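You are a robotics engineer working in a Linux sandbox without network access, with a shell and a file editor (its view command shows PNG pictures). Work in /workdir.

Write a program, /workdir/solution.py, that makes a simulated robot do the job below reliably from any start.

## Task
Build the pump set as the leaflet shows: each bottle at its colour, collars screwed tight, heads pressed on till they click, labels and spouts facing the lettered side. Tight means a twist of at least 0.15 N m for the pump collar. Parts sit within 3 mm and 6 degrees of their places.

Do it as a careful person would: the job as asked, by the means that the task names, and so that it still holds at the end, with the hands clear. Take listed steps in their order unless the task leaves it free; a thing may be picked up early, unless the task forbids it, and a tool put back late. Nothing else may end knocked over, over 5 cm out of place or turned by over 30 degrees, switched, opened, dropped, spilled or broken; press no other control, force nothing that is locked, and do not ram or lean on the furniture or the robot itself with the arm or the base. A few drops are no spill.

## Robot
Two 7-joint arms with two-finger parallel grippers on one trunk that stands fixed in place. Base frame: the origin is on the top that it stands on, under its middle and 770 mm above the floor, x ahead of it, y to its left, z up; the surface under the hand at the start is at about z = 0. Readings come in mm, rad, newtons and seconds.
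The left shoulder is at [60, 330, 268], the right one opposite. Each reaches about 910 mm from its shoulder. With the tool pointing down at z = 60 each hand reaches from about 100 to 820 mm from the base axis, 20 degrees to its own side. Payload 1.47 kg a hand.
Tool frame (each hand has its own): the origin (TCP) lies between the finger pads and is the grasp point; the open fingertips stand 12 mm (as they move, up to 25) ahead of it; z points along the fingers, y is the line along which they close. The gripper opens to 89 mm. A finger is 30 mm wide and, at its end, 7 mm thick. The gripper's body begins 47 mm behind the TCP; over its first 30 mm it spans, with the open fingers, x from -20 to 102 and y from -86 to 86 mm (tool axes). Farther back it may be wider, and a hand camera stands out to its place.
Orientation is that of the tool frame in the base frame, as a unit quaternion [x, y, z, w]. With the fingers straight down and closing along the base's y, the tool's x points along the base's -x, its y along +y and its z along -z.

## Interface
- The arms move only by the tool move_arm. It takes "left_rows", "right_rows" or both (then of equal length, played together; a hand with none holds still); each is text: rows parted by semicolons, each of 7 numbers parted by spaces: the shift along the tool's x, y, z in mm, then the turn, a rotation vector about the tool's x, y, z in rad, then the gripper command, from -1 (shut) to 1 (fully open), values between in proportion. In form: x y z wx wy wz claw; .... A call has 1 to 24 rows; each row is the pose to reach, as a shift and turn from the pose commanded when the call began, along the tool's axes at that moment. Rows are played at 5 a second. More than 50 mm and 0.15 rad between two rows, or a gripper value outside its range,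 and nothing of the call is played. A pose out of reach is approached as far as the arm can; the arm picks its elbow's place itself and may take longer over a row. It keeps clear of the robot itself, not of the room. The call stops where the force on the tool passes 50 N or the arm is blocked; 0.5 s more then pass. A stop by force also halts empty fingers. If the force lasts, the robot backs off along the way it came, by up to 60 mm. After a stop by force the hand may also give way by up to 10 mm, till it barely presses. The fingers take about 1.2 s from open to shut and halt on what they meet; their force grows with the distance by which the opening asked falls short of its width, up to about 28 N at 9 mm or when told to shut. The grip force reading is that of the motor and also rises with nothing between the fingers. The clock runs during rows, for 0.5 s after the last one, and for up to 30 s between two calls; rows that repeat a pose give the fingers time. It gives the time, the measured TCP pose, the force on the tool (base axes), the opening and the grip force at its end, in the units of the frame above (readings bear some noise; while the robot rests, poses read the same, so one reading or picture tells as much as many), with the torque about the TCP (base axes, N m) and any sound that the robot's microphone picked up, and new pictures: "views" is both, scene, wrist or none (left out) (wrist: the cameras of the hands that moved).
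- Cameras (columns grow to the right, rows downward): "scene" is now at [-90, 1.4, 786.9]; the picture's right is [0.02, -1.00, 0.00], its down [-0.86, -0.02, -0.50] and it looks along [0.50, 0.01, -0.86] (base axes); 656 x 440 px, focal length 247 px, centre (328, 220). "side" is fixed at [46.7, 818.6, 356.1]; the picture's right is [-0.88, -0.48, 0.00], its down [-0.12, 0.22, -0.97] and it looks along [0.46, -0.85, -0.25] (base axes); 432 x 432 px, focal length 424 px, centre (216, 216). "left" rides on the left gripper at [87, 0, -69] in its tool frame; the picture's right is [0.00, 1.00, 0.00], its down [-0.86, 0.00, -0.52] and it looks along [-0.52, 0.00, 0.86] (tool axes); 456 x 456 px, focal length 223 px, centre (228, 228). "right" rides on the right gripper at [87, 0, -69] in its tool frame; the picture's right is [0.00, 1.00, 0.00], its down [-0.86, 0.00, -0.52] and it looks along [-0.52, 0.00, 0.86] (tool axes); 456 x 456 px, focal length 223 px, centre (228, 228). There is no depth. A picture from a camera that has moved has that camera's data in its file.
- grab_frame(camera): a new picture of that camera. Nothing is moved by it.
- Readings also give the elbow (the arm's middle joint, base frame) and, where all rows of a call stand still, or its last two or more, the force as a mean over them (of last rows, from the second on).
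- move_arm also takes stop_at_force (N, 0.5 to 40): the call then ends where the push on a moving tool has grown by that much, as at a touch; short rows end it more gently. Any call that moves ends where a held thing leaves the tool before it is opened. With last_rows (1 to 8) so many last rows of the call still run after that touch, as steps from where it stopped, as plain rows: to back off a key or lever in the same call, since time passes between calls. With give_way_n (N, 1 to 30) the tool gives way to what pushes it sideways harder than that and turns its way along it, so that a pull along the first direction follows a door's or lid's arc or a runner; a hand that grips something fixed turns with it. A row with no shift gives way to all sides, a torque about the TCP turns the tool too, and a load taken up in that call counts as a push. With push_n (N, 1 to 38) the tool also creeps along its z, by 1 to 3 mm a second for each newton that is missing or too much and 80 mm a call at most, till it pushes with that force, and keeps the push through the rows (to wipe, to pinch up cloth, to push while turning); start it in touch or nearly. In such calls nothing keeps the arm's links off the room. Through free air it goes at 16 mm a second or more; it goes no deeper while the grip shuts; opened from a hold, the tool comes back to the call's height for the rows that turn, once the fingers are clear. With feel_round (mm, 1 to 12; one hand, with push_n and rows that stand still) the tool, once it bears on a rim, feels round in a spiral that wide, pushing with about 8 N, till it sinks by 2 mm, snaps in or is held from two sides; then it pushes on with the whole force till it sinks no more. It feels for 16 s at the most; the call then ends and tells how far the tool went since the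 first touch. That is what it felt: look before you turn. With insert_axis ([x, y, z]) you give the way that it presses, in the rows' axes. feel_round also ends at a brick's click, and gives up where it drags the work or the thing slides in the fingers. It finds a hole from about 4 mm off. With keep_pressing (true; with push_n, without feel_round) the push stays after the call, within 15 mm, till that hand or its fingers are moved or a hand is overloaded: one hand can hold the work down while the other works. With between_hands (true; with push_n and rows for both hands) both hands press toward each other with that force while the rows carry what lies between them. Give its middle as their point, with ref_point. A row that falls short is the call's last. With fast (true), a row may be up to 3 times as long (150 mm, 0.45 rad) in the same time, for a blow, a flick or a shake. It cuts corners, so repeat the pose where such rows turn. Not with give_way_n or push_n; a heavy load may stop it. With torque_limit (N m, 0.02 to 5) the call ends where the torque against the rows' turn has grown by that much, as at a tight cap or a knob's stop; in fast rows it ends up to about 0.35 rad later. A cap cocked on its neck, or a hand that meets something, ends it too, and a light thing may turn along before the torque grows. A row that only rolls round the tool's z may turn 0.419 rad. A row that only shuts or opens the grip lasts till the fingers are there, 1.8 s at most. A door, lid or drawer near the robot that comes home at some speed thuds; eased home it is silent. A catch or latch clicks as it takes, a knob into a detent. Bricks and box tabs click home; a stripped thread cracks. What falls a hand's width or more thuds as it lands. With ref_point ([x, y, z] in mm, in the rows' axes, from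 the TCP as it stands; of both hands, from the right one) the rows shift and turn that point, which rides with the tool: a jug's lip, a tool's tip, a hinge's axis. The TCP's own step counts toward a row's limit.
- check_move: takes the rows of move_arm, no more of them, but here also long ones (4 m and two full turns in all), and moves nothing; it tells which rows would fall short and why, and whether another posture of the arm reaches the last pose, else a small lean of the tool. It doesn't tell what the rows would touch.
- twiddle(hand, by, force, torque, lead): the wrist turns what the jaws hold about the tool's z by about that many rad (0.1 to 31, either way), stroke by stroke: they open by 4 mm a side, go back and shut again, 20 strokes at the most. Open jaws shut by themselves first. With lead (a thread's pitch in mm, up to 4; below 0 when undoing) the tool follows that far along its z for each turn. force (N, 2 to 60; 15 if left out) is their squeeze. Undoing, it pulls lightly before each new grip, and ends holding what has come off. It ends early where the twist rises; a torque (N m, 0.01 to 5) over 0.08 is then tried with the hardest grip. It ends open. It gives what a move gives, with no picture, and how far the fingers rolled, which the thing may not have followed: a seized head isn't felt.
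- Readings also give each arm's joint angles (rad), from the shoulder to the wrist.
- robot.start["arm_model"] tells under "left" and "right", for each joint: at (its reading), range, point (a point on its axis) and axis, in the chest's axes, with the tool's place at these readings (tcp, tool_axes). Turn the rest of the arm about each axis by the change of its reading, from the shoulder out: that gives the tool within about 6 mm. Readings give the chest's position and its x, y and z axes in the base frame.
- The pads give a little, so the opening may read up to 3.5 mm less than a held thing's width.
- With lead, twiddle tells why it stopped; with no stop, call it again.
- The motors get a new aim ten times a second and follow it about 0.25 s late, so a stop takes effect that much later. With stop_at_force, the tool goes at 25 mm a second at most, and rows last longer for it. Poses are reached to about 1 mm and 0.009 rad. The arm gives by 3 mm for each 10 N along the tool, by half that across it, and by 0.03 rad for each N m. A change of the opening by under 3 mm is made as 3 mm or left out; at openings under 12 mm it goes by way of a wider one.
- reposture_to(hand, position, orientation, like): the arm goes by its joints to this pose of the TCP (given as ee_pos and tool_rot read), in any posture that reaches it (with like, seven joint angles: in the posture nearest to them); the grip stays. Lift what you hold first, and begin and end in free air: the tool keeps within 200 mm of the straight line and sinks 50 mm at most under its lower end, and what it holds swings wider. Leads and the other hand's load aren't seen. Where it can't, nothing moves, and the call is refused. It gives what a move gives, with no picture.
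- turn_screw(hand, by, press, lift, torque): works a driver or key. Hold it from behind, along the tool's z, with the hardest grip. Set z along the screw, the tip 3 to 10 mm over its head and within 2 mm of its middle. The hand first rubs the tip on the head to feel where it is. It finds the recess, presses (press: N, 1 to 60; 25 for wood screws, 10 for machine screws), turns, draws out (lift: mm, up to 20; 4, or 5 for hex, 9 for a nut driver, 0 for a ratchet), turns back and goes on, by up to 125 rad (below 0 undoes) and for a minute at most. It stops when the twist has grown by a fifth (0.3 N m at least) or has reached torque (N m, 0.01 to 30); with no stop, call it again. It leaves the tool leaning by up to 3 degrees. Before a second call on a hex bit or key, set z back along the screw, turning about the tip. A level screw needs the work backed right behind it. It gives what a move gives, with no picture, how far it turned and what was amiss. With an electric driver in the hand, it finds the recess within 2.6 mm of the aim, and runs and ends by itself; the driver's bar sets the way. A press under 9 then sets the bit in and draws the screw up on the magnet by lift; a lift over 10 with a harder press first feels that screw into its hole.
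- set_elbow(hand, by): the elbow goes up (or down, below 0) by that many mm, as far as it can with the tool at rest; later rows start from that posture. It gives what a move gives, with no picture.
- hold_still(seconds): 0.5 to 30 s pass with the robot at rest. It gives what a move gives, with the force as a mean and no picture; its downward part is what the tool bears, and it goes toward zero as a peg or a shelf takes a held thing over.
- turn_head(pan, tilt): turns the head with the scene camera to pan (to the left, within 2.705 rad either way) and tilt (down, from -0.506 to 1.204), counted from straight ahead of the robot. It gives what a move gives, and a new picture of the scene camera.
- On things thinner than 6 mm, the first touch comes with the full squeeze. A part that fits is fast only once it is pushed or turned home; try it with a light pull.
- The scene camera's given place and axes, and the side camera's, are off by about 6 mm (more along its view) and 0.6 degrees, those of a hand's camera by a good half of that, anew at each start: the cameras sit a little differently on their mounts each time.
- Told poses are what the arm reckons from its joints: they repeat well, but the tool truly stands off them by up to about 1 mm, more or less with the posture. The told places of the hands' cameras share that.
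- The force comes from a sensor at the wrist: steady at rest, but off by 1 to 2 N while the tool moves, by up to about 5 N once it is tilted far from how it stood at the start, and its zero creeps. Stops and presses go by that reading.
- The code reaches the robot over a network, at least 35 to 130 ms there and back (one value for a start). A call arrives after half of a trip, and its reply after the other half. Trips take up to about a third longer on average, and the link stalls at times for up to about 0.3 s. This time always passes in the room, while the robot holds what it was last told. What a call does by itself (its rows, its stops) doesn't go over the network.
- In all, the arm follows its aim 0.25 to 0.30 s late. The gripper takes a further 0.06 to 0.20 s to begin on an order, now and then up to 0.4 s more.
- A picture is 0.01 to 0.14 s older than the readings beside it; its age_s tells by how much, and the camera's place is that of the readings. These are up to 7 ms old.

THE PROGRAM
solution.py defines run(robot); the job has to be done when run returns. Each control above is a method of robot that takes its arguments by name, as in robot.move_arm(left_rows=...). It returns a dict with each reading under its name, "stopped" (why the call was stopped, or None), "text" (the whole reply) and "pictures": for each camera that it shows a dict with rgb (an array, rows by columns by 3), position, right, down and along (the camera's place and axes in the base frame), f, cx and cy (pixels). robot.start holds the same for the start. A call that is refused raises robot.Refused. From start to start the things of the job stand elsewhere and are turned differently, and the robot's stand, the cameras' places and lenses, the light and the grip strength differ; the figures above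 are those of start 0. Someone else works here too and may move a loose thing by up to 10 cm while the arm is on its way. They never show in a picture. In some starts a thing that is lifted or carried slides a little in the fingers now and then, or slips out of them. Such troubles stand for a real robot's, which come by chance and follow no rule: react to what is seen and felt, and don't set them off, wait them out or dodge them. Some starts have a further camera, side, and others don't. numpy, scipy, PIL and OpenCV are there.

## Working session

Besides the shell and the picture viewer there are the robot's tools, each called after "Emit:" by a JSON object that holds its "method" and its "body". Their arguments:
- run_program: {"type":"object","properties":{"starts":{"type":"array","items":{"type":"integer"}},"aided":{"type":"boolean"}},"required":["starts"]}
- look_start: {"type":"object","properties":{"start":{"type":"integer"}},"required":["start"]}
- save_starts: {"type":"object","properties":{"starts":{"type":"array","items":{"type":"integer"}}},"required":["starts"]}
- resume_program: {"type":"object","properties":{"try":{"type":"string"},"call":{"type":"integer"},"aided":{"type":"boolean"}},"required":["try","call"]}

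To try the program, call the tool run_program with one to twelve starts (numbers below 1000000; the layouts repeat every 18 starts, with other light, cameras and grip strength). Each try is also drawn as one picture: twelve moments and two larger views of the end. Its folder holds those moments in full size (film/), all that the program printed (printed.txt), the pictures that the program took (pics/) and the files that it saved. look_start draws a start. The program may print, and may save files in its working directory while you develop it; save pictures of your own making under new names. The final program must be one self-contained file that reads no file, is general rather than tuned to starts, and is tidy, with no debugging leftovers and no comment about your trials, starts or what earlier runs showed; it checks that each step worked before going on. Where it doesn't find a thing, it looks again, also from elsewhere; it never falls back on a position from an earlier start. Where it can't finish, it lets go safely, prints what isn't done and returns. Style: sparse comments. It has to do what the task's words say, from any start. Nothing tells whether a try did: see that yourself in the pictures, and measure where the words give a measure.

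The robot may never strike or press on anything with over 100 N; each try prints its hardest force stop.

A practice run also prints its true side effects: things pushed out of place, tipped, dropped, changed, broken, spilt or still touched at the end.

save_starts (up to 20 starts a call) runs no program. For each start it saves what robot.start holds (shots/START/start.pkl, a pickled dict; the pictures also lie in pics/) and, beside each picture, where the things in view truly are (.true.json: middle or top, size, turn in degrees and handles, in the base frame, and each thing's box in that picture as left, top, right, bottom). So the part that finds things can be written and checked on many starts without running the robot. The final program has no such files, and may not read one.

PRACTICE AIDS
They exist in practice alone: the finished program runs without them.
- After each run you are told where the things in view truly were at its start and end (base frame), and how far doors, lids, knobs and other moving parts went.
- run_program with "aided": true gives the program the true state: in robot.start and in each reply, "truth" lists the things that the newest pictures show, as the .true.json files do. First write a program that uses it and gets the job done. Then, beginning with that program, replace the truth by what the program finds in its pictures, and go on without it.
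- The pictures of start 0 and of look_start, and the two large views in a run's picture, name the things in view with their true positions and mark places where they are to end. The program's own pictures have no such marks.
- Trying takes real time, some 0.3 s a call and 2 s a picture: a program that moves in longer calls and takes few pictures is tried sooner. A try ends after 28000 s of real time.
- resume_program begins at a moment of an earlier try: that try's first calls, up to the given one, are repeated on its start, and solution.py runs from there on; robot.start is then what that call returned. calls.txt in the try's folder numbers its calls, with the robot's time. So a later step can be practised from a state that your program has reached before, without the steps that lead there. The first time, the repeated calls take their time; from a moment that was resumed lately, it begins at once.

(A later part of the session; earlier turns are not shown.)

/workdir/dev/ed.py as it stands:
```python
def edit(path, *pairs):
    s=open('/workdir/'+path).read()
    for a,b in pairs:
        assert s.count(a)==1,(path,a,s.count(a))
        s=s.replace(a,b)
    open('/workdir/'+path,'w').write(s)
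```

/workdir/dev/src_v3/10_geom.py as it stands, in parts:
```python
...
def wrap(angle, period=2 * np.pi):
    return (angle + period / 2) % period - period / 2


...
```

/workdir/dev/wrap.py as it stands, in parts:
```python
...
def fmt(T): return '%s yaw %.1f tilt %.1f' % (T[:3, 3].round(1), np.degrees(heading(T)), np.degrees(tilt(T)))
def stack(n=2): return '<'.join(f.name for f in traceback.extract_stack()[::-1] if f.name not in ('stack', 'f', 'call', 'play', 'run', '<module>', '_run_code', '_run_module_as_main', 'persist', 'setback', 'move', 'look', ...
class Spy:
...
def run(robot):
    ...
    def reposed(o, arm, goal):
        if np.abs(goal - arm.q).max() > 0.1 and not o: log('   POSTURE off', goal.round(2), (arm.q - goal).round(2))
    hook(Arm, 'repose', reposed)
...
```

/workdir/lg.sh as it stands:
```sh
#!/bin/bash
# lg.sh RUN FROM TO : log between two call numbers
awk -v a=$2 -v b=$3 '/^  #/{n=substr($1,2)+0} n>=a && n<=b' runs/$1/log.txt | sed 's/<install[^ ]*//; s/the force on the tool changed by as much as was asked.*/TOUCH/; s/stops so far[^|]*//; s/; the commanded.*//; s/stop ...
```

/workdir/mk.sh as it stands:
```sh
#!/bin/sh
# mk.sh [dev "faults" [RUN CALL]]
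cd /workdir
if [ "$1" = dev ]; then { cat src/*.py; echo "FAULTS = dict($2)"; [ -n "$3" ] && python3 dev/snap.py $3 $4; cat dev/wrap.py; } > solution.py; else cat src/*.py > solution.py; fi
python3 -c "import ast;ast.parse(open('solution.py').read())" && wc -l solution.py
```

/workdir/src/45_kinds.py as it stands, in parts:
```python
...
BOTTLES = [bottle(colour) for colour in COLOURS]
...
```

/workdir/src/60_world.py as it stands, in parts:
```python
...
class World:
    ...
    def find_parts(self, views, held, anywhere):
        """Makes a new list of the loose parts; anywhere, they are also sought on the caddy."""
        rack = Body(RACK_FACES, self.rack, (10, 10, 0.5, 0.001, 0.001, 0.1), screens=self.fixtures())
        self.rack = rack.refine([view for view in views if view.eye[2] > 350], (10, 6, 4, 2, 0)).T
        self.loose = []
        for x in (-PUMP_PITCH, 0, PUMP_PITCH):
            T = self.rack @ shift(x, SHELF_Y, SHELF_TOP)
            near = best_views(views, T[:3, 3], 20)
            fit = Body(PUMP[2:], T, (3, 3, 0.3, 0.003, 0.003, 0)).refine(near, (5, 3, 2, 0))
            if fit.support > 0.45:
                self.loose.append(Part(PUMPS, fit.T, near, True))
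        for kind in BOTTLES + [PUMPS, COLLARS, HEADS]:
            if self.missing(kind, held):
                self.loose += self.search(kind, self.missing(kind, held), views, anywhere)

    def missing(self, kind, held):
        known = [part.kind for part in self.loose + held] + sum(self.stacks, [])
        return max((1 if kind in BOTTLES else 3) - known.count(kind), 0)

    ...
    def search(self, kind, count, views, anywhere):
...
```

```bash
cd /workdir; grep -n "survey: " -A6 runs/031_start69/log.txt | head -40 | cut -c1-150; grep "on_seat\|POSTURE\|plan\|examined" runs/031_start69/log.txt | head -30 | cut -c1-170; grep "F\[" runs/031_start69/log.txt | awk -F'F\\[' '{split($2,a,/[],]/); if (a[1]*a[1]+a[2]*a[2]+a[3]*a[3]>25) print}' | cut -c1-200 | head
```

```text
45:survey: caddy [349.3  77.2   0.1] yaw -154.5 tilt 0.0 rack [ 366.1 -200.2   -0.2] yaw -90.2 tilt 0.0 
46-     collar [248.2  61.5  51.4] yaw 18.7 tilt 69.8 False
47-     head [ 328.6 -195.3    5.1] yaw 45.3 tilt 7.9 False
48-     head [ 308.5 -315.6   -2.2] yaw 122.4 tilt 6.5 False
49-     head [232.2 -74.7  12. ] yaw -110.3 tilt 89.5 False
50-  #41 [881.5] r repo swing<<genexpr><travel<go<peek<cir p[251.9, 53.2, 226.3] w88.8 F[0, 0, 0]  
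51-   POSTURE off [ 1.1  -0.13  0.    2.19  0.    1.08  1.6 ] [-0.13  0.    0.12 -0.    0.02  0.   -0.01]
--
108:survey: caddy [349.3  77.6   0. ] yaw -154.3 tilt 0.0 rack [ 366.1 -200.3   -0.2] yaw -90.1 tilt 0.0 
109-     collar [248.3  56.3  10.9] yaw -0.5 tilt 0.0 True
110-     head [ 328.9 -193.4    6.5] yaw 46.0 tilt 0.0 True
111-     head [ 309.7 -317.1   -2.2] yaw 122.2 tilt 0.0 True
112-     head [233.6 -74.8  11.7] yaw -88.7 tilt 93.3 False
113- examined collar [248.3  56.3  10.9] yaw -0.5 tilt 0.0
114- plan collar None
--
160:survey: caddy [349.1  77.3   0. ] yaw -154.3 tilt 0.0 rack [ 366.3 -200.3   -0. ] yaw -90.2 tilt 0.0 
161-     collar [437.3 128.7  12. ] yaw 10.8 tilt 8.1 False
162-     head [233.3 -74.1  13.7] yaw -97.1 tilt 93.2 False
163-     head [ 309.7 -318.8   31. ] yaw -59.0 tilt 172.8 False
164-     head [ 187.9 -468.9   34.7] yaw 112.4 tilt 161.2 False
165-  #131 [1043.9] r repo swing<<genexpr><travel<park<go<pee p[281.6, 45.1, 339.9] w88.8 F[0, 0, 0]  
166-  #132 [1045.7] r repo swing<swing<<genexpr><travel<park< p[372.4, -292.6, 376.8] w88.8 F[0, 0, 0]  
--
221:survey: caddy [349.2  77.3   0. ] yaw -154.3 tilt 0.0 rack [ 366.  -200.5   -0.4] yaw -90.1 tilt 0.1 
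222-     collar [449.4  96.9  11.5] yaw 1.5 tilt 10.3 False
223-     head [ 328.1 -195.4    6.3] yaw 46.1 tilt 7.8 False
224-     head [ 308.9 -316.9   -1.7] yaw 121.2 tilt 0.0 True
225-     head [233.  -74.4  12.2] yaw -111.0 tilt 89.4 False
226-  #182 [1138.2] r repo swing<<genexpr><travel<park<go<pee p[386.3, -289.9, 339.9] w88.8 F[0, 0, 0]  
227-  #183 [1140.0] r repo swing<<genexpr><travel<park<go<pee p[199.5, -474.2, 369.5] w88.8 F[0, 0, 0]  
--
283:survey: caddy [349.1  77.2  -0. ] yaw -154.3 tilt 0.0 rack [ 366.  -200.5   -0.1] yaw -90.0 tilt 0.0 
284-     collar [ 185.9 -474.4    0.9] yaw 0.6 tilt 7.0 False
285-     head [ 309.6 -317.3   -2.6] yaw 121.4 tilt 0.0 True
286-     head [ 328.  -194.9    6.9] yaw 46.3 tilt 6.5 False
287-     head [233.  -74.4  12.8] yaw -104.7 tilt 91.1 False
288-!! Surprise ("the collar isn't where it was seen",) examine<fetch<install
289-  #232 [1222.6] r repo swing<<genexpr><travel<park<go<pee p[385.2, -290.1, 340.0] w88.8 F[0, 0, 0]  
--
 on_seat collar 2 sup 0.13 n 303 off [-0.4 -1.1 -0.7] [282.4  46.4 125.3] err [-66.6 -31.6   5.3] yaw -155.0/-85.0 tilt 0.8/0.0
   POSTURE off [ 1.1  -0.13  0.    2.19  0.    1.08  1.6 ] [-0.13  0.    0.12 -0.    0.02  0.   -0.01]
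 examined collar [252.6  58.   10.4] yaw -10.0 tilt 22.1
 plan collar None
   POSTURE off [ 1.03 -0.11  0.    2.15  0.    1.1   1.6 ] [-0.12  0.    0.12 -0.    0.01  0.   -0.01]
 on_seat collar 2 sup 0.16 n 302 off [-1.1  0.   0.4] [283.5  45.9 126.5] err [-65.5 -32.1   6.5] yaw -155.2/-85.0 tilt 0.9/0.0
 examined collar [248.3  56.3  10.9] yaw -0.5 tilt 0.0
 plan collar None
   POSTURE off [ 1.03 -0.11  0.    2.15  0.    1.1   1.6 ] [-0.12 -0.    0.11  0.    0.02  0.   -0.02]
 on_seat collar 2 sup 0.16 n 282 off [-0.3 -1.3 -1.1] [282.2  46.6 125. ] err [-66.8 -31.4   5. ] yaw -154.9/-85.0 tilt 1.4/0.0
   POSTURE off [ 0.49  0.12 -0.    1.9  -0.    1.12  0.  ] [-0.11 -0.    0.11  0.   -0.01  0.    0.01]
 on_seat collar 2 sup 0.11 n 383 off [-0.7 -0.2 14.5] [282.9  45.3 140.5] err [-66.1 -32.7  20.5] yaw -153.8/-85.0 tilt 1.9/0.0
   POSTURE off [ 0.54 -0.05 -0.    2.1  -0.    1.09  0.  ] [-0.13  0.    0.13 -0.01  0.01  0.   -0.01]
 examined collar [440.4 100.2   3.2] yaw 14.6 tilt 41.6
 plan collar None
 on_seat collar 2 sup 0.11 n 305 off [-0.5 -0.3  0.7] [283.   45.6 126.6] err [-66.  -32.4   6.6] yaw -154.5/-85.0 tilt 1.5/0.0
 on_seat collar 2 sup 0.11 n 382 off [-0.6 -0.1 14.5] [283.   45.5 140.5] err [-66.  -32.5  20.5] yaw -154.5/-85.0 tilt 1.7/0.0
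 examined collar [276.6  12.9   3.1] yaw 10.8 tilt 35.4
 plan collar None
 on_seat collar 2 sup 0.11 n 307 off [-0.4 -0.1  0.3] [282.9  45.4 126.3] err [-66.1 -32.6   6.3] yaw -154.6/-85.0 tilt 0.8/0.0
   POSTURE off [ 0.55 -0.04 -0.    2.09 -0.    1.09  0.  ] [-0.1   0.    0.1  -0.    0.01 -0.   -0.  ]
 examined collar [447.6  98.4   7.1] yaw -2.8 tilt 17.8
 plan collar None
 on_seat collar 2 sup 0.11 n 300 off [-0.5  0.7  0.3] [283.2  44.8 126.3] err [-65.8 -33.2   6.3] yaw -155.0/-85.0 tilt 0.8/0.0
   POSTURE off [ 0.53 -0.05 -0.    2.1  -0.    1.09  0.  ] [-0.13  0.    0.12 -0.    0.01  0.   -0.01]
 examined collar [449.5  98.5   8.5] yaw 16.4 tilt 12.7
 plan collar None
   POSTURE off [ 1.03 -0.11  0.    2.15  0.    1.1   1.6 ] [-0.13  0.    0.13 -0.    0.02  0.   -0.01]
 on_seat collar 2 sup 0.13 n 384 off [ 0.   0.2 14.4] [282.9  45.2 140.4] err [-66.1 -32.8  20.4] yaw -154.2/-85.0 tilt 0.6/0.0
 examined collar [249.2  56.2  11. ] yaw -3.6 tilt 0.0
```

View /workdir/runs/031_start69/film.png

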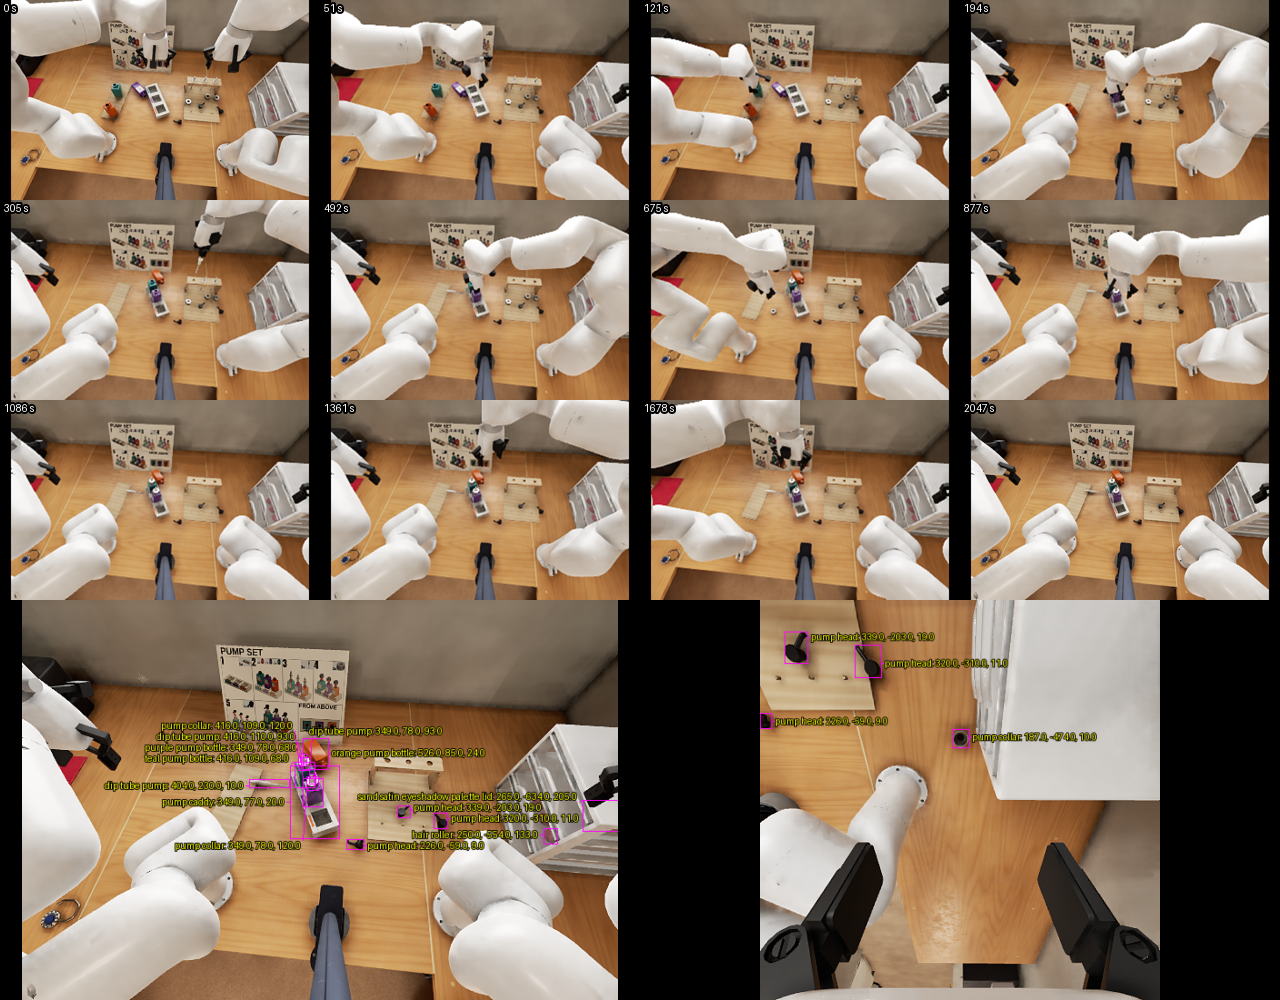

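```bash
cd /workdir; for r in runs/01[7-9]_* runs/02[0-4]_*; do [ -f $r/log.txt ] && echo "$(basename $r): $(grep -c 'left the tool' $r/log.txt) lost; $(awk '/^  #/{n=$1} /^!!|^\*\*/{sub(/ [a-z_]*<.*/,""); gsub(/Surprise|Setback|injected|[(),"\047]/,""); printf "%s%s; ", n, $0}' $r/log.txt | cut -c1-260)"; done; grep -h "left the tool" runs/0[12]*/log.txt | cut -c1-130
```

```text
017_start0: 0 lost; #118!!  the right arm was refused its way; #137!!  the right arm was stopped: stopped right hand: the force on the tool passed its limit at 50 N the readings are from after the stop; the commanded pose is now the measured one; #141!!  the right arm was stopped
017_start1: 0 lost; #364!!  the right arm was stopped: stopped right hand: the force on the tool passed its limit at 50 N the readings are from after the stop; the commanded pose is now the measured one; #367!!  the left arm was refused its way; #370!!  the right arm was stopped:
017_start5: 0 lost; #220!!  the collar has moved; 
019_start0: 0 lost; #189!!  the pump didnt go in; #287!!  the collar didnt go in; 
019_start13: 0 lost; #192!!  the pump didnt go in; #205!!  the pump didnt go in; #222!!  the pump didnt go in; #236!!  the pump didnt go in; #250!!  the pump didnt go in; #264!!  the pump didnt go in; #278!!  the pump didnt go in; 
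019_start17: 0 lost; #43!!  the right arm met something on its way; #45!!  the right arm met something on its way; #47!!  the right arm met something on its way; #47!!  the caddy isnt where it was seen; #154!!  the orange bottles label isnt to be seen; #214!!  the orange bottles l
019_start2: 0 lost; #260!!  the collar has moved; #308!!  the collar didnt go in; #317!!  the collar didnt go in; #431!!  the left arm cant go its way; #507!!  the head wasnt taken; 
019_start4: 0 lost; #415!!  the head lies awkwardly install; 
019_start9: 0 lost; #439!!  the head didnt go in; 
023_start39: 0 lost; 
023_start42: 0 lost; 
023_start43: 0 lost; #357!!  the right arm cant go its way; #374!!  the head has moved; 
023_start44: 0 lost; 
023_start46: 0 lost; 
023_start47: 0 lost; #235!!  the collar isnt where it was seen; #328!!  no collar is within reach; #490!!  the head lies awkwardly install; 
023_start48: 0 lost; #384!!  the head lies awkwardly install; 
023_start49: 0 lost; 
023_start50: 0 lost; 
023_start51: 0 lost; 
023_start52: 0 lost; 
023_start53: 0 lost; 
024_start57: 0 lost; #53**  label; #82**  drop of purple bottle [441. 300. 118.]; #131!!  the teal bottles label faces another way check_labels; #152**  drop of teal bottle [217.   5. 141.]; #156!!  the left hand doesnt get where it should; #164!!  the teal bottle has turned in th
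024_start60: 0 lost; #73**  label; #98!!  the left arm cant go its way; #145!!  the purple bottles label faces another way check_labels; #166**  drop of purple bottle [341.   8. 138.]; #177!!  the purple bottle has turned in the fingers; #296!!  the collar wasnt taken; #414!!  no 
024_start64: 0 lost; #134**  drop of pump [309.  34. 326.]; #137!!  the pump slipped from the fingers; #181!!  the pump has moved; #220!!  the right hand doesnt get where it should; #225!!  the right hand doesnt get where it should; #229!!  the right hand doesnt get where it shoul
024_start67: 0 lost; #5!!  the right arm met something on its way; #59**  label; #71**  drop of teal bottle [262. 364. 119.]; #103**  drop of purple bottle [261. 207. 291.]; #106!!  the purple bottle slipped from the fingers; #146!!  no purple bottle is in sight; #185!!  no purple
024_start68: 0 lost; #52**  label; #62**  drop of teal bottle [368. 185. 116.]; #85**  caddy; #88!!  the caddy has moved; #176!!  the teal bottles label faces another way check_labels; #195**  drop of teal bottle [383.  65. 140.]; #235!!  the teal bottle didnt go in; #243!!  the t
024_start69: 1 lost; #54**  label; #148!!  the teal bottles label faces another way check_labels; #189**  drop of pump [ 456. -139.  163.]; #199!!  the pump has turned in the fingers; #238**  caddy; #240**  drop of pump [356. 138. 326.]; #243!!  the caddy has moved; #244!!  the pu
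  #488 [789.8] r repo swing<travel<go<insert<install p[402.6, -184.0, 241.9] w0.0 F[-3, 3, -1]  heard: thud | stopped (right hand)
```

```bash
cd /workdir/dev; python3 - <<'EOF'
from ed import edit
edit('src/60_world.py',
('''anywhere, they are also sought on the caddy."""''','''anywhere, bottles are also sought on the caddy."""'''),
('self.search(kind, self.missing(kind, held), views, anywhere)','self.search(kind, self.missing(kind, held), views, anywhere and kind in BOTTLES)'))
edit('dev/wrap.py',("np.abs(goal - arm.q).max() > 0.1 and","np.abs(goal - arm.q).max() > 0.2 and"),("'<listcomp>', '<lambda>'","'<listcomp>', '<lambda>', '<genexpr>'"))
EOF
cd ..; ./mk.sh dev
```

```text
1975 solution.py
```

Emit:
{"method": "run_program", "body": {"starts": [75,78,82,85,87,60], "aided": true}}

```text
start 75: the program ran to its end; ended at 857 s after 558 calls; force stops 0; side effects: none; picture: runs/032_start75/film.png
truly, at the start (base frame, mm): pump caddy middle [276.0, 51.0, 20.0], turned 38.0 degrees; teal pump bottle middle [315.0, 329.0, 64.0], turned 24.0 degrees; dip tube pump middle [411.0, -177.0, 81.0], turned -85.0 degrees; purple pump bottle middle [440.0, 299.0, 64.0], turned -111.0 degrees; dip tube pump middle [417.0, -239.0, 81.0], turned -85.0 degrees; orange pump bottle middle [197.0, 219.0, 61.0], turned 131.0 degrees; dip tube pump middle [423.0, -301.0, 81.0], turned -85.0 degrees; pump collar middle [360.0, -172.0, 18.0], turned 122.0 degrees; pump head middle [189.0, -164.0, 19.0], turned -129.0 degrees; pump collar middle [337.0, -266.0, 18.0], turned -19.0 degrees; pump head middle [282.0, -235.0, 19.0], turned 1.0 degrees; pump collar middle [329.0, -362.0, 15.0], turned 145.0 degrees; pump head middle [229.0, -333.0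, 19.0], turned -127.0 degrees; leaflet middle [633.0, 132.0, 133.0], turned -76.0 degrees; pump parts rack middle [328.0, -248.0, 56.0], turned -85.0 degrees; bottle board middle [322.0, 291.0, 4.0], turned -88.0 degrees
truly, at the end (base frame, mm): pump caddy middle [276.0, 51.0, 20.0], turned 38.0 degrees; teal pump bottle middle [217.0, 6.0, 68.0], turned 38.0 degrees; dip tube pump middle [216.0, 5.0, 93.0], turned -23.0 degrees; purple pump bottle middle [276.0, 52.0, 68.0], turned 38.0 degrees; dip tube pump middle [276.0, 51.0, 93.0], turned -26.0 degrees; orange pump bottle middle [335.0, 98.0, 68.0], turned 38.0 degrees; dip tube pump middle [334.0, 97.0, 93.0], turned -83.0 degrees; pump collar middle [276.0, 52.0, 120.0], turned -152.0 degrees; pump head middle [343.0, 86.0, 160.0], turned 38.0 degrees; pump collar middle [217.0, 6.0, 120.0], turned -84.0 degrees; pump head middle [225.0, -6.0, 160.0], turned 38.0 degrees; pump collar middle [335.0, 98.0, 120.0], turned 166.0 degrees; pump head middle [284.0, 40.0, 160.0], turned 38.0 degrees; hair roller middle [200.0, -604.0, 133.0], turned 180.0 degrees; hair roller middle [250.0, -604.0, 133.0], turned 180.0 degrees; hair roller middle [300.0, -604.0, 133.0], turned 180.0 degrees
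truly, parts that move: sand satin eyeshadow palette lid turns from 0 (shut) to 115 (open) degrees: -0 at the start, -0 to -0 on the way, -0 at the end
[607] the head slipped from the fingers
[763] the head lies awkwardly
The pump set is built.

start 78: the program ran to its end; ended at 800 s after 503 calls; force stops 0; side effects: none; picture: runs/032_start78/film.png
truly, at the start (base frame, mm): pump caddy middle [341.0, 7.0, 20.0], turned -65.0 degrees; teal pump bottle middle [297.0, 280.0, 64.0], turned -53.0 degrees; dip tube pump middle [403.0, -247.0, 81.0], turned -89.0 degrees; purple pump bottle middle [388.0, 272.0, 64.0], turned 70.0 degrees; dip tube pump middle [404.0, -309.0, 81.0], turned -89.0 degrees; orange pump bottle middle [118.0, 215.0, 24.0], turned 0.0 degrees; dip tube pump middle [406.0, -371.0, 81.0], turned -89.0 degrees; pump collar middle [333.0, -197.0, 16.0], turned 21.0 degrees; pump head middle [210.0, -217.0, 19.0], turned 14.0 degrees; pump collar middle [290.0, -300.0, 18.0], turned 110.0 degrees; pump head middle [225.0, -319.0, 19.0], turned 45.0 degrees; pump collar middle [305.0, -406.0, 18.0], turned -22.0 degrees; pump head middle [226.0, -395.0, 19.0], turned 31.0 degrees; hair roller middle [300.0, -654.0, 133.0], turned -180.0 degrees; hair roller middle [250.0, -654.0, 133.0], turned -180.0 degrees; pump parts rack middle [314.0, -311.0, 56.0], turned -89.0 degrees
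truly, at the end (base frame, mm): pump caddy middle [341.0, 7.0, 20.0], turned -65.0 degrees; teal pump bottle middle [311.0, 75.0, 68.0], turned -66.0 degrees; dip tube pump middle [310.0, 75.0, 93.0], turned -36.0 degrees; purple pump bottle middle [341.0, 8.0, 68.0], turned -64.0 degrees; dip tube pump middle [342.0, 8.0, 93.0], turned -34.0 degrees; orange pump bottle middle [372.0, -59.0, 68.0], turned -65.0 degrees; dip tube pump middle [373.0, -59.0, 93.0], turned 175.0 degrees; pump collar middle [372.0, -59.0, 120.0], turned -79.0 degrees; pump head middle [360.0, -65.0, 160.0], turned -65.0 degrees; pump collar middle [311.0, 75.0, 120.0], turned -116.0 degrees; pump head middle [298.0, 70.0, 160.0], turned -65.0 degrees; pump collar middle [341.0, 8.0, 120.0], turned 110.0 degrees; pump head middle [329.0, 3.0, 160.0], turned -66.0 degrees; hair roller middle [200.0, -654.0, 133.0], turned -180.0 degrees; hair roller middle [250.0, -654.0, 133.0], turned -180.0 degrees; sand satin eyeshadow palette lid middle [215.0, -734.0, 205.0], turned to -0.0 degrees (shut 0.0, open 115.0)
truly, parts that move: sand satin eyeshadow palette lid turns from 0 (shut) to 115 (open) degrees: -0 at the start, -0 to -0 on the way, -0 at the end
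[630] the head has moved
The pump set is built.

start 82: the program ran to its end; ended at 773 s after 449 calls; force stops 0; side effects: none; picture: runs/032_start82/film.png
truly, at the start (base frame, mm): pump caddy middle [339.0, 101.0, 20.0], turned 67.0 degrees; teal pump bottle middle [333.0, 368.0, 64.0], turned 86.0 degrees; dip tube pump middle [455.0, -138.0, 81.0], turned -90.0 degrees; purple pump bottle middle [475.0, 324.0, 64.0], turned -57.0 degrees; dip tube pump middle [455.0, -200.0, 81.0], turned -90.0 degrees; orange pump bottle middle [229.0, 385.0, 64.0], turned -14.0 degrees; dip tube pump middle [455.0, -262.0, 81.0], turned -90.0 degrees; pump collar middle [363.0, -86.0, 15.0], turned 45.0 degrees; pump head middle [255.0, -103.0, 19.0], turned 179.0 degrees; pump collar middle [390.0, -182.0, 18.0], turned -2.0 degrees; pump head middle [253.0, -189.0, 19.0], turned 117.0 degrees; pump collar middle [399.0, -269.0, 18.0], turned -11.0 degrees; pump head middle [196.0, -335.0, 11.0], turned 39.0 degrees; pump parts rack middle [365.0, -200.0, 56.0], turned -90.0 degrees; leaflet middle [659.0, 160.0, 133.0], turned -94.0 degrees; bottle board middle [349.0, 350.0, 4.0], turned -93.0 degrees
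truly, at the end (base frame, mm): pump caddy middle [339.0, 101.0, 20.0], turned 67.0 degrees; teal pump bottle middle [310.0, 32.0, 68.0], turned 67.0 degrees; dip tube pump middle [310.0, 32.0, 93.0], turned -144.0 degrees; purple pump bottle middle [339.0, 101.0, 68.0], turned 67.0 degrees; dip tube pump middle [340.0, 101.0, 93.0], turned -23.0 degrees; orange pump bottle middle [369.0, 170.0, 68.0], turned 67.0 degrees; dip tube pump middle [368.0, 170.0, 93.0], turned -86.0 degrees; pump collar middle [339.0, 101.0, 120.0], turned -31.0 degrees; pump head middle [323.0, 27.0, 161.0], turned 66.0 degrees; pump collar middle [310.0, 32.0, 120.0], turned -15.0 degrees; pump head middle [352.0, 96.0, 160.0], turned 67.0 degrees; pump collar middle [369.0, 170.0, 120.0], turned -51.0 degrees; pump head middle [380.0, 164.0, 161.0], turned 66.0 degrees; sand satin eyeshadow palette lid middle [265.0, -634.0, 205.0], turned to -0.0 degrees (shut 0.0, open 115.0); sand satin eyeshadow palette middle [265.0, -634.0, 197.0], turned -90.0 degrees; hair roller middle [250.0, -554.0, 133.0], turned 180.0 degrees
truly, parts that move: sand satin eyeshadow palette lid turns from 0 (shut) to 115 (open) degrees: -0 at the start, -0 to -0 on the way, -0 at the end
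The pump set is built.

start 85: the program crashed; ended at 1322 s after 3137 calls; force stops 0; side effects: none; picture: runs/032_start85/film.png
truly, at the start (base frame, mm): pump caddy middle [260.0, 206.0, 20.0], turned -159.0 degrees; teal pump bottle middle [262.0, 363.0, 64.0], turned 141.0 degrees; dip tube pump middle [312.0, -79.0, 81.0], turned -90.0 degrees; purple pump bottle middle [342.0, 378.0, 64.0], turned -137.0 degrees; dip tube pump middle [312.0, -141.0, 81.0], turned -90.0 degrees; orange pump bottle middle [166.0, 426.0, 64.0], turned -99.0 degrees; dip tube pump middle [312.0, -203.0, 81.0], turned -90.0 degrees; pump collar middle [239.0, -31.0, 16.0], turned -142.0 degrees; pump head middle [166.0, -30.0, 19.0], turned -180.0 degrees; pump collar middle [182.0, -188.0, 18.0], turned -179.0 degrees; pump head middle [130.0, -123.0, 19.0], turned -33.0 degrees; pump collar middle [250.0, -229.0, 18.0], turned 148.0 degrees; pump head middle [172.0, -238.0, 19.0], turned 81.0 degrees; leaflet middle [560.0, 155.0, 133.0], turned -92.0 degrees; pump parts rack middle [222.0, -141.0, 56.0], turned -90.0 degrees; bottle board middle [264.0, 392.0, 4.0], turned -87.0 degrees
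truly, at the end (base frame, mm): pump caddy middle [260.0, 206.0, 20.0], turned -159.0 degrees; teal pump bottle middle [328.0, 233.0, 68.0], turned -158.0 degrees; dip tube pump middle [329.0, 233.0, 93.0], turned -39.0 degrees; purple pump bottle middle [260.0, 206.0, 68.0], turned -159.0 degrees; dip tube pump middle [260.0, 207.0, 93.0], turned -39.0 degrees; orange pump bottle middle [190.0, 180.0, 68.0], turned -159.0 degrees; dip tube pump middle [191.0, 181.0, 93.0], turned -39.0 degrees; pump collar middle [239.0, -30.0, 16.0], turned -142.0 degrees; pump head middle [166.0, -30.0, 19.0], turned -179.0 degrees; pump collar middle [183.0, -187.0, 18.0], turned -179.0 degrees; pump head middle [130.0, -123.0, 19.0], turned -33.0 degrees; pump collar middle [250.0, -229.0, 18.0], turned 148.0 degrees; pump head middle [172.0, -238.0, 19.0], turned 81.0 degrees; striped box lid middle [205.0, -665.0, 377.0], turned -115.0 degrees; striped box middle [205.0, -665.0, 325.0], turned -115.0 degrees; sand satin eyeshadow palette lid middle [165.0, -584.0, 205.0], turned to -0.0 degrees (shut 0.0, open 115.0)
truly, parts that move: sand satin eyeshadow palette lid turns from 0 (shut) to 115 (open) degrees: -0 at the start, -0 to -0 on the way, -0 at the end; white drawer unit top drawer slides from 0 (shut) to 250 (open) mm: -0 at the start, -0 to -0 on the way, -0 at the end
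lf.name + "_rows": text}, **options)
           ~~~~~~~~~^^^^^^^^^^^^^^^^^^^^^^^^^^^^^^^^^^^^^^^^^^^^^^^^^^^^^^^^^^^^
  File "solution.py", line 897, in call
    reply = getattr(self.robot, control)(**arguments)
  File "solution.py", line 1870, in f
    log('  #%d [%.1f] %s %s %s p%s w%.1f F%s %s %s' % (s.n, s.state['t'], h[0], n[:4], stack()[:34], np.round(s.state[h + '_ee_pos'], 1).tolist(), s.state[h + '_grip_width'],
                                                                                       ~~~~~^^
  File "solution.py", line 1847, in stack
    def stack(n=2): return '<'.join(f.name for f in traceback.extract_stack()[::-1] if f.name not in ('stack', 'f', 'call', 'play', 'run', '<module>', '_run_code', '_run_module_as_main', 'persist', 'setback', 'move', 'look', 'repose', 'wrapped', '__init__', '<listcomp>', '<lambda>', '<genexpr>'))[:70]
                                                    ~~~~~~~~~~~~~~~~~~~~~~~^^
    stack = StackSummary.extract(walk_stack(f), limit=limit)
    return klass._extract_from_extended_frame_gen(
           ~~~~~~~~~~~~~~~~~~~~~~~~~~~~~~~~~~~~~~^
        extended_frame_gen(), limit=limit, lookup_lines=lookup_lines,
        ^^^^^^^^^^^^^^^^^^^^^^^^^^^^^^^^^^^^^^^^^^^^^^^^^^^^^^^^^^^^^
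        capture_locals=capture_locals)
        ^^^^^^^^^^^^^^^^^^^^^^^^^^^^^^
    f.line
    self._set_lines()
    ~~~~~~~~~~~~~~~^^
    line = linecache.getline(self.filename, lineno).rstrip()
           ~~~~~~~~~~~~~~~~~^^^^^^^^^^^^^^^^^^^^^^^
    lines = getlines(filename, module_globals)
    return updatecache(filename, module_globals)
RecursionError: maximum recursion depth exceeded

start 87: the program ran to its end; ended at 713 s after 441 calls; force stops 0; side effects: none; picture: runs/032_start87/film.png
truly, at the start (base frame, mm): pump caddy middle [349.0, 77.0, 20.0], turned -154.0 degrees; teal pump bottle middle [373.0, 325.0, 64.0], turned -176.0 degrees; dip tube pump middle [455.0, -138.0, 81.0], turned -90.0 degrees; purple pump bottle middle [409.0, 195.0, 24.0], turned 136.0 degrees; dip tube pump middle [455.0, -200.0, 81.0], turned -90.0 degrees; orange pump bottle middle [238.0, 329.0, 64.0], turned 45.0 degrees; dip tube pump middle [455.0, -262.0, 81.0], turned -90.0 degrees; pump collar middle [355.0, -120.0, 18.0], turned 165.0 degrees; pump head middle [226.0, -59.0, 9.0], turned -107.0 degrees; pump collar middle [405.0, -241.0, 18.0], turned -156.0 degrees; pump head middle [339.0, -203.0, 19.0], turned 46.0 degrees; pump collar middle [399.0, -295.0, 18.0], turned -90.0 degrees; pump head middle [320.0, -310.0, 11.0], turned 123.0 degrees; pump parts rack middle [365.0, -200.0, 56.0], turned -90.0 degrees; hair roller middle [350.0, -554.0, 133.0], turned 180.0 degrees; hair roller middle [300.0, -554.0, 133.0], turned 180.0 degrees
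truly, at the end (base frame, mm): pump caddy middle [349.0, 77.0, 20.0], turned -154.0 degrees; teal pump bottle middle [417.0, 109.0, 68.0], turned -153.0 degrees; dip tube pump middle [417.0, 110.0, 93.0], turned -3.0 degrees; purple pump bottle middle [349.0, 78.0, 68.0], turned -154.0 degrees; dip tube pump middle [349.0, 78.0, 93.0], turned -31.0 degrees; orange pump bottle middle [283.0, 45.0, 68.0], turned -153.0 degrees; dip tube pump middle [283.0, 45.0, 93.0], turned -35.0 degrees; pump collar middle [417.0, 109.0, 120.0], turned 114.0 degrees; pump head middle [277.0, 57.0, 160.0], turned -154.0 degrees; pump collar middle [283.0, 45.0, 120.0], turned -45.0 degrees; pump head middle [411.0, 122.0, 160.0], turned -154.0 degrees; pump collar middle [349.0, 78.0, 120.0], turned -10.0 degrees; pump head middle [343.0, 90.0, 160.0], turned -154.0 degrees; sand satin eyeshadow palette lid middle [265.0, -634.0, 205.0], turned to -0.0 degrees (shut 0.0, open 115.0); sand satin eyeshadow palette middle [265.0, -634.0, 197.0], turned -90.0 degrees; hair roller middle [250.0, -554.0, 133.0], turned 180.0 degrees
truly, parts that move: sand satin eyeshadow palette lid turns from 0 (shut) to 115 (open) degrees: -0 at the start, -0 to -0 on the way, -0 at the end
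The pump set is built.

start 60: the program ran to its end; ended at 1448 s after 962 calls; force stops 0; side effects: none; picture: runs/032_start60/film.png
truly, at the start (base frame, mm): pump caddy middle [341.0, 7.0, 20.0], turned -65.0 degrees; teal pump bottle middle [297.0, 280.0, 64.0], turned -53.0 degrees; dip tube pump middle [403.0, -247.0, 81.0], turned -89.0 degrees; purple pump bottle middle [388.0, 272.0, 64.0], turned 70.0 degrees; dip tube pump middle [404.0, -309.0, 81.0], turned -89.0 degrees; orange pump bottle middle [118.0, 215.0, 24.0], turned 0.0 degrees; dip tube pump middle [406.0, -371.0, 81.0], turned -89.0 degrees; pump collar middle [333.0, -197.0, 16.0], turned 21.0 degrees; pump head middle [210.0, -217.0, 19.0], turned 14.0 degrees; pump collar middle [290.0, -300.0, 18.0], turned 110.0 degrees; pump head middle [225.0, -319.0, 19.0], turned 45.0 degrees; pump collar middle [305.0, -406.0, 18.0], turned -22.0 degrees; pump head middle [226.0, -395.0, 19.0], turned 31.0 degrees; hair roller middle [300.0, -654.0, 133.0], turned -180.0 degrees; pump parts rack middle [314.0, -311.0, 56.0], turned -89.0 degrees; hair roller middle [250.0, -654.0, 133.0], turned -180.0 degrees
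truly, at the end (base frame, mm): pump caddy middle [341.0, 7.0, 20.0], turned -65.0 degrees; teal pump bottle middle [310.0, 75.0, 68.0], turned -65.0 degrees; dip tube pump middle [311.0, 76.0, 93.0], turned -35.0 degrees; purple pump bottle middle [341.0, 7.0, 68.0], turned -65.0 degrees; dip tube pump middle [342.0, 8.0, 93.0], turned -34.0 degrees; orange pump bottle middle [334.0, -59.0, 96.0], turned -84.0 degrees; dip tube pump middle [334.0, -59.0, 121.0], turned 157.0 degrees; pump collar middle [334.0, -59.0, 148.0], turned -97.0 degrees; pump head middle [382.0, -50.0, 30.0], turned 114.0 degrees; pump collar middle [310.0, 75.0, 120.0], turned -83.0 degrees; pump head middle [329.0, 2.0, 161.0], turned -65.0 degrees; pump collar middle [341.0, 7.0, 120.0], turned 123.0 degrees; pump head middle [298.0, 70.0, 161.0], turned -65.0 degrees; hair roller middle [200.0, -654.0, 133.0], turned -180.0 degrees; hair roller middle [250.0, -654.0, 133.0], turned -180.0 degrees; sand satin eyeshadow palette lid middle [215.0, -734.0, 205.0], turned to -0.0 degrees (shut 0.0, open 115.0)
truly, parts that move: sand satin eyeshadow palette lid turns from 0 (shut) to 115 (open) degrees: -0 at the start, -0 to -0 on the way, -0 at the end
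[737] the head didn't go in
[793] the head didn't go in
[846] the head didn't go in
[857] the head can't be brought to its place as it is held
[931] the head isn't in its place
[982] no head is in sight
[1036] no head is in sight
[1090] no head is in sight
[1145] no head is in sight
[1197] no head is in sight
[1251] no head is in sight
[1330] the head isn't where it was seen
[1388] no head is in sight
[1443] no head is in sight
Gave up: no head is in sight.
Not done: the head of the orange bottle; the check of the teal bottle's spout; the check of the purple bottle's spout; the check of the orange bottle's spout.
```

```bash
cd /workdir; awk '/^  #/{n=$1} /^!!|^\*\*|^==/{print n,$0}' runs/032_start85/log.txt | cut -c1-150 | tail -8; grep -n "install \['collar', 0\]" -A32 runs/032_start85/log.txt | cut -c1-240 | sed 's/swing<\(swing<\)*/swing*</' | grep -v shot
```

```text
 == call 0 t 0 cpu 1 install ['teal bottle', 0]
#81 == call 81 t 146 cpu 29 install ['purple bottle', 1]
#104 == call 104 t 178 cpu 32 install ['orange bottle', 2]
#128 == call 128 t 213 cpu 35 check_labels []
#132 == call 132 t 218 cpu 35 install ['pump', 0]
#153 == call 153 t 248 cpu 38 install ['pump', 1]
#172 == call 172 t 278 cpu 39 install ['pump', 2]
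#193 == call 193 t 310 cpu 41 install ['collar', 0]
331:== call 193 t 310 cpu 41 install ['collar', 0]
332-  #194 [311.2] l move travel<park<go<peek<circle<examine p[190.9, 182.6, 226.3] w30.0 F[0, 0, 0]  
333-  #195 [313.8] l repo swing*<travel<park<go<peek<ci p[262.8, 323.5, 300.4] w30.0 F[0, 0, 0]  
334-  #196 [316.4] l repo swing*<travel<park<go<peek<ci p[199.9, 474.5, 370.7] w30.0 F[0, 0, 0]  
335-  #197 [318.6] r repo swing*<travel<go<peek<circle< p[254.7, -323.6, 354.2] w88.8 F[0, 0, 0]  
336-  #198 [320.7] r repo swing*<travel<go<peek<circle< p[180.5, -187.8, 339.5] w88.8 F[0, 0, 0]  
337-  #199 [322.0] r repo swing*<travel<go<peek<circle<examin p[181.2, -187.9, 225.9] w88.8 F[0, 0, 0]  
338-  #200 [322.8] r move peek<circle<examine<fetch<install p[181.3, -187.3, 204.9] w88.8 F[0, 0, 0]  
340-  #202 [323.9] r move travel<go<peek<circle<examine<fetc p[181.2, -187.4, 225.6] w88.8 F[0, 0, 0]  
341-  #203 [326.8] r repo swing*<travel<go<peek<circle<examin p[201.0, -109.8, 225.5] w88.8 F[0, 0, 0]  
342-  #204 [328.0] r move peek<circle<examine<fetch<install p[200.7, -110.5, 104.7] w88.8 F[0, 0, 0]  
344-  #206 [329.5] r move travel<go<peek<circle<examine<fetc p[201.4, -110.3, 226.2] w88.8 F[0, 0, 0]  
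345-  #207 [331.7] r repo swing*<travel<go<peek<circle<examin p[181.2, -187.6, 225.5] w88.8 F[0, 0, 0]  
346-  #208 [332.5] r move peek<circle<examine<fetch<install p[181.0, -187.4, 205.4] w88.8 F[0, 0, 0]  
348- examined collar [ 182.3 -187.2    7.4] yaw -1.2 tilt 0.0
349- plan collar ('right', np.float64(1.9), 'to put it in its place', 'lean 0', array([-0.26, -0.69,  0.68,  2.5 , -2.71, -1.24, -0.23]))
350-  #210 [335.6] r move travel<go<pick<fetch<install p[181.1, -187.5, 226.1] w88.8 F[0, 0, 0]  
351-  #211 [337.9] r repo swing*<travel<go<pick<f p[364.7, -159.6, 370.7] w88.8 F[0, 0, -1]  
352-  #212 [339.5] r repo swing*<travel<go<pick<f p[366.7, -42.3, 434.3] w88.8 F[0, 0, -1]  
353-  #213 [341.1] r repo swing*<travel<go<pick<f p[286.9, -19.8, 300.9] w88.8 F[0, 0, -1]  
354-   REFUSED reposture_to swing*<travel<go<pick<fetch<install it found no way there; nothing moved {'hand': 'right', 'position': [182.3, -187.24, 229.3], 'like': [-0.26, -0.69, 0.68, 2.5, -2.71, -1.24, -0.23], 'orientation': [-
355-  #214 [342.3] r repo swing*<travel<go< p[235.8, -89.0, 239.2] w88.8 F[0, 0, -1]  
356-   REFUSED reposture_to swing*<travel<go<pick<fetch<install it found no way there; nothing moved {'hand': 'right', 'position': [182.3, -187.24, 229.3], 'like': [-0.26, -0.69, 0.68, 2.5, -2.71, -1.24, -0.23], 'orientatio
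357-  #215 [344.4] r move swing*<travel<go< p[182.7, -187.4, 230.2] w88.8 F[0, 0, 0]  
358-   REFUSED reposture_to swing*<travel<go<pick<fetch<install it found no way there; nothing moved {'hand': 'right', 'position': [182.3, -187.24, 229.3], 'like': [-0.26, -0.69, 0.68, 2.5, -2.71, -1.24, -0.23], 'orientation': [-0.19, 0.98, 
359-   REFUSED reposture_to swing*<travel<go<pick<fetch<install it found no way there; nothing moved {'hand': 'right', 'position': [180.63, -188.09, 232.41], 'like': [-0.04, -0.61, 0.56, 2.49, -2.8, -1.2, -0.06], 'orientation': [-0.18,
360-  #216 [345.4] r move swing*<travel<go<pick<fetch<i p[180.6, -187.8, 232.5] w88.8 F[0, 0, 0]  
361-   REFUSED reposture_to swing*<travel<go<pick<fetch<install it found no way there; nothing moved {'hand': 'right', 'position': [182.3, -187.24, 229.3], 'like': [-0.26, -0.69, 0.68, 2.5, -2.71, -1.24, -0.23], 'orientation': [-0.19, 
362-   REFUSED reposture_to swing*<travel<go<pick<fetch<install it found no way there; nothing moved {'hand': 'right', 'position': [179.64, -188.06, 233.59], 'like': [-0.04, -0.61, 0.56, 2.49, -2.8, -1.2, -0.06], 'orientation': [
363-  #217 [346.4] r move swing*<travel<go<pick<f p[179.3, -188.1, 234.3] w88.8 F[0, 0, 0]  
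```

```bash
cd /workdir; awk '/^  #/{n=$1} /^!!|^\*\*|^==/{print n,$0}' runs/032_start60/log.txt | cut -c1-150 | sed -n 10,24p; n=$(grep "== call.*\['head', 2\]" runs/032_start60/log.txt | awk '{print $3}'); ./lg.sh 032_start60 $n $((n+32)) 190 | grep -v "shot\|repo"
```

```text
#246 == call 246 t 414 cpu 40 install ['collar', 1]
#268 == call 268 t 442 cpu 41 tighten [1]
#288 == call 288 t 491 cpu 42 install ['collar', 2]
#319 == call 319 t 531 cpu 44 tighten [2]
#339 == call 339 t 578 cpu 45 install ['head', 0]
#368 == call 368 t 617 cpu 47 install ['head', 1]
#396 == call 396 t 656 cpu 51 install ['head', 2]
#457 !! Setback ("the head didn't go in",) insert<install
#503 !! Setback ("the head didn't go in",) insert<install
#547 !! Setback ("the head didn't go in",) insert<install
#553 !! Setback ("the head can't be brought to its place as it is held",) insert<install
#604 !! Surprise ("the head isn't in its place",) check_seat<insert<install
#640 !! Surprise ('no head is in sight',) fetch<install
#677 !! Surprise ('no head is in sight',) fetch<install
#714 !! Surprise ('no head is in sight',) fetch<install
 caddy [340.5   7.3  19.2] err [-0.5  0.3 -0.8] yaw -65.5/-65.0 tilt 0.0/0.0
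 on_seat head 1 sup 0.90 n 73 off [-0.1  0.3 -0.7] [328.1   1.7 158.7] err [-0.9 -0.3 -1.3] yaw -65.3/-65.0 tilt 0.0/1.0
== call 396 t 656 cpu 51 install ['head', 2]
 examined head [ 206.6 -203.9    6.6] yaw 14.4 tilt 0.0
 plan head ('right', np.float64(2.2), 'to put it in its place', 'lean 0', array([ 1.85, -0.68, -0.69,  2.47,  2.71, -1.25, -0.1 ]))
 track head [ 209.5 -217.3   18. ] err [-0.5 -0.3 -1. ] yaw 14.3/14.0 tilt 0.0/0.0
  #402 [665.5] r mv reach<pick<fetch p[205.5, -204.7, 86.6] w36.9 F[0, -1, 0]  
 track head [ 209.7 -217.7   18. ] err [-0.3 -0.7 -1. ] yaw 14.3/14.0 tilt 0.0/0.0
  #404 [666.6] r mv take<pick<fetch p[206.1, -203.9, 70.2] w36.9 F[0, 0, 1]  
  #405 [668.3] r mv take<pick<fetch p[206.5, -203.7, 42.3] w36.9 F[0, 0, 0] {'stop': 6} 
  #406 [669.8] r mv grip<take<pick<fetch p[206.5, -203.7, 42.3] w24.5 F[0, 0, 0]  
  #407 [671.0] r mv pick<fetch p[206.7, -203.9, 61.7] w24.5 F[0, 0, 0]  
  #408 [672.5] r mv travel<go<insert p[206.3, -204.0, 235.4] w24.5 F[0, 0, 0]  
  #411 [677.4] r mv swing<swing<swing<swing<travel<go< p[444.7, 23.6, 424.0] w23.9 F[0, 0, 0]  
    first 0.84 best 0.78 n 76 of 211
 load head slid [ 0.3 -0.2  1.3] [-1.1  0.2 -2.5] [358.  -65.9 213.4] err [-1.  -0.9  1.4] yaw -68.2/-68.0 tilt 0.9/1.0
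 caddy [341.1   7.5  19.2] err [ 0.1  0.5 -0.8] yaw -65.6/-65.0 tilt 0.0/0.0
 on_seat collar 2 sup 0.92 n 77 off [0.8 0.  0. ] [371.9 -60.7 119.2] err [-0.1  0.3 -0.8] yaw -65.6/-78.0 tilt 0.0/0.0
  #414 [684.7] r mv reach<insert p[371.4, -60.5, 202.2] w23.9 F[0, 0, 0] {'stop': 8} 
    first 0.92 best 0.84 n 79 of 162
 load head slid [-0.2 -2.2  4.1] [-2.   0.4 -3.1] [357.5 -66.6 182.7] err [-2.5 -0.6  4.7] yaw -66.2/-65.0 tilt 0.9/2.0
 caddy [341.4   7.8  19.2] err [ 0.4  0.8 -0.8] yaw -65.6/-65.0 tilt 0.1/0.0
 on_seat collar 2 sup 0.85 n 65 off [0.7 0.1 0. ] [372.3 -60.3 119.2] err [ 0.3  0.7 -0.8] yaw -65.5/-78.0 tilt 0.1/0.0
  #416 [687.2] r mv reach<insert p[373.5, -59.4, 199.8] w23.9 F[0, 0, 0] {'stop': 8} 
    first 0.85 best 0.81 n 79 of 162
 load head slid [-0.2 -2.1  4.1] [-1.9  0.3 -3.2] [360.1 -65.6 180.1] err [-2.9 -0.6  4.1] yaw -65.8/-65.0 tilt 0.4/3.0
 caddy [341.3   7.5  19.2] err [ 0.3  0.5 -0.8] yaw -65.6/-65.0 tilt 0.1/0.0
 on_seat collar 2 sup 0.86 n 70 off [0.7 0.1 0. ] [372.1 -60.6 119.2] err [ 0.1  0.4 -0.8] yaw -65.5/-78.0 tilt 0.1/0.0
  #418 [689.8] r mv reach<insert p[373.4, -59.5, 199.7] w23.9 F[-1, 0, 0] {'stop': 8} 
  #419 [691.0] r mv lower<insert p[373.9, -59.9, 194.5] w23.9 F[0, 0, 0] {'stop': 4} stopped in row 3 (right hand): TOUCH
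  #420 [692.0] r mv lower<insert p[373.8, -60.0, 196.6] w23.9 F[0, 0, 0]  
  #421 [693.5] r mv lower<insert p[374.0, -59.6, 194.5] w23.9 F[0, 0, 1] {'stop': 3} stopped in row 4 (right hand): TOUCH
  #422 [694.5] r mv lower<insert p[371.4, -60.6, 196.7] w23.9 F[0, 0, 0]  
  #423 [696.0] r mv lower<insert p[371.7, -60.1, 194.3] w23.9 F[0, 0, 0] {'stop': 3} stopped in row 4 (right hand): TOUCH
  #424 [697.0] r mv lower<insert p[373.6, -59.5, 196.8] w23.9 F[0, 0, 0]  
  #425 [698.4] r mv lower<insert p[374.1, -59.1, 194.5] w23.9 F[0, 0, 1] {'stop': 3} stopped in row 4 (right hand): TOUCH
  #426 [699.5] r mv lower<insert p[372.5, -61.8, 196.5] w23.9 F[0, 0, 0]  
  #427 [700.9] r mv lower<insert p[372.8, -61.6, 194.3] w23.9 F[0, 0, 0] {'stop': 3} stopped in row 4 (right hand): TOUCH
  #428 [702.0] r mv lower<insert p[371.5, -59.0, 196.5] w23.9 F[0, 0, 0]  
```

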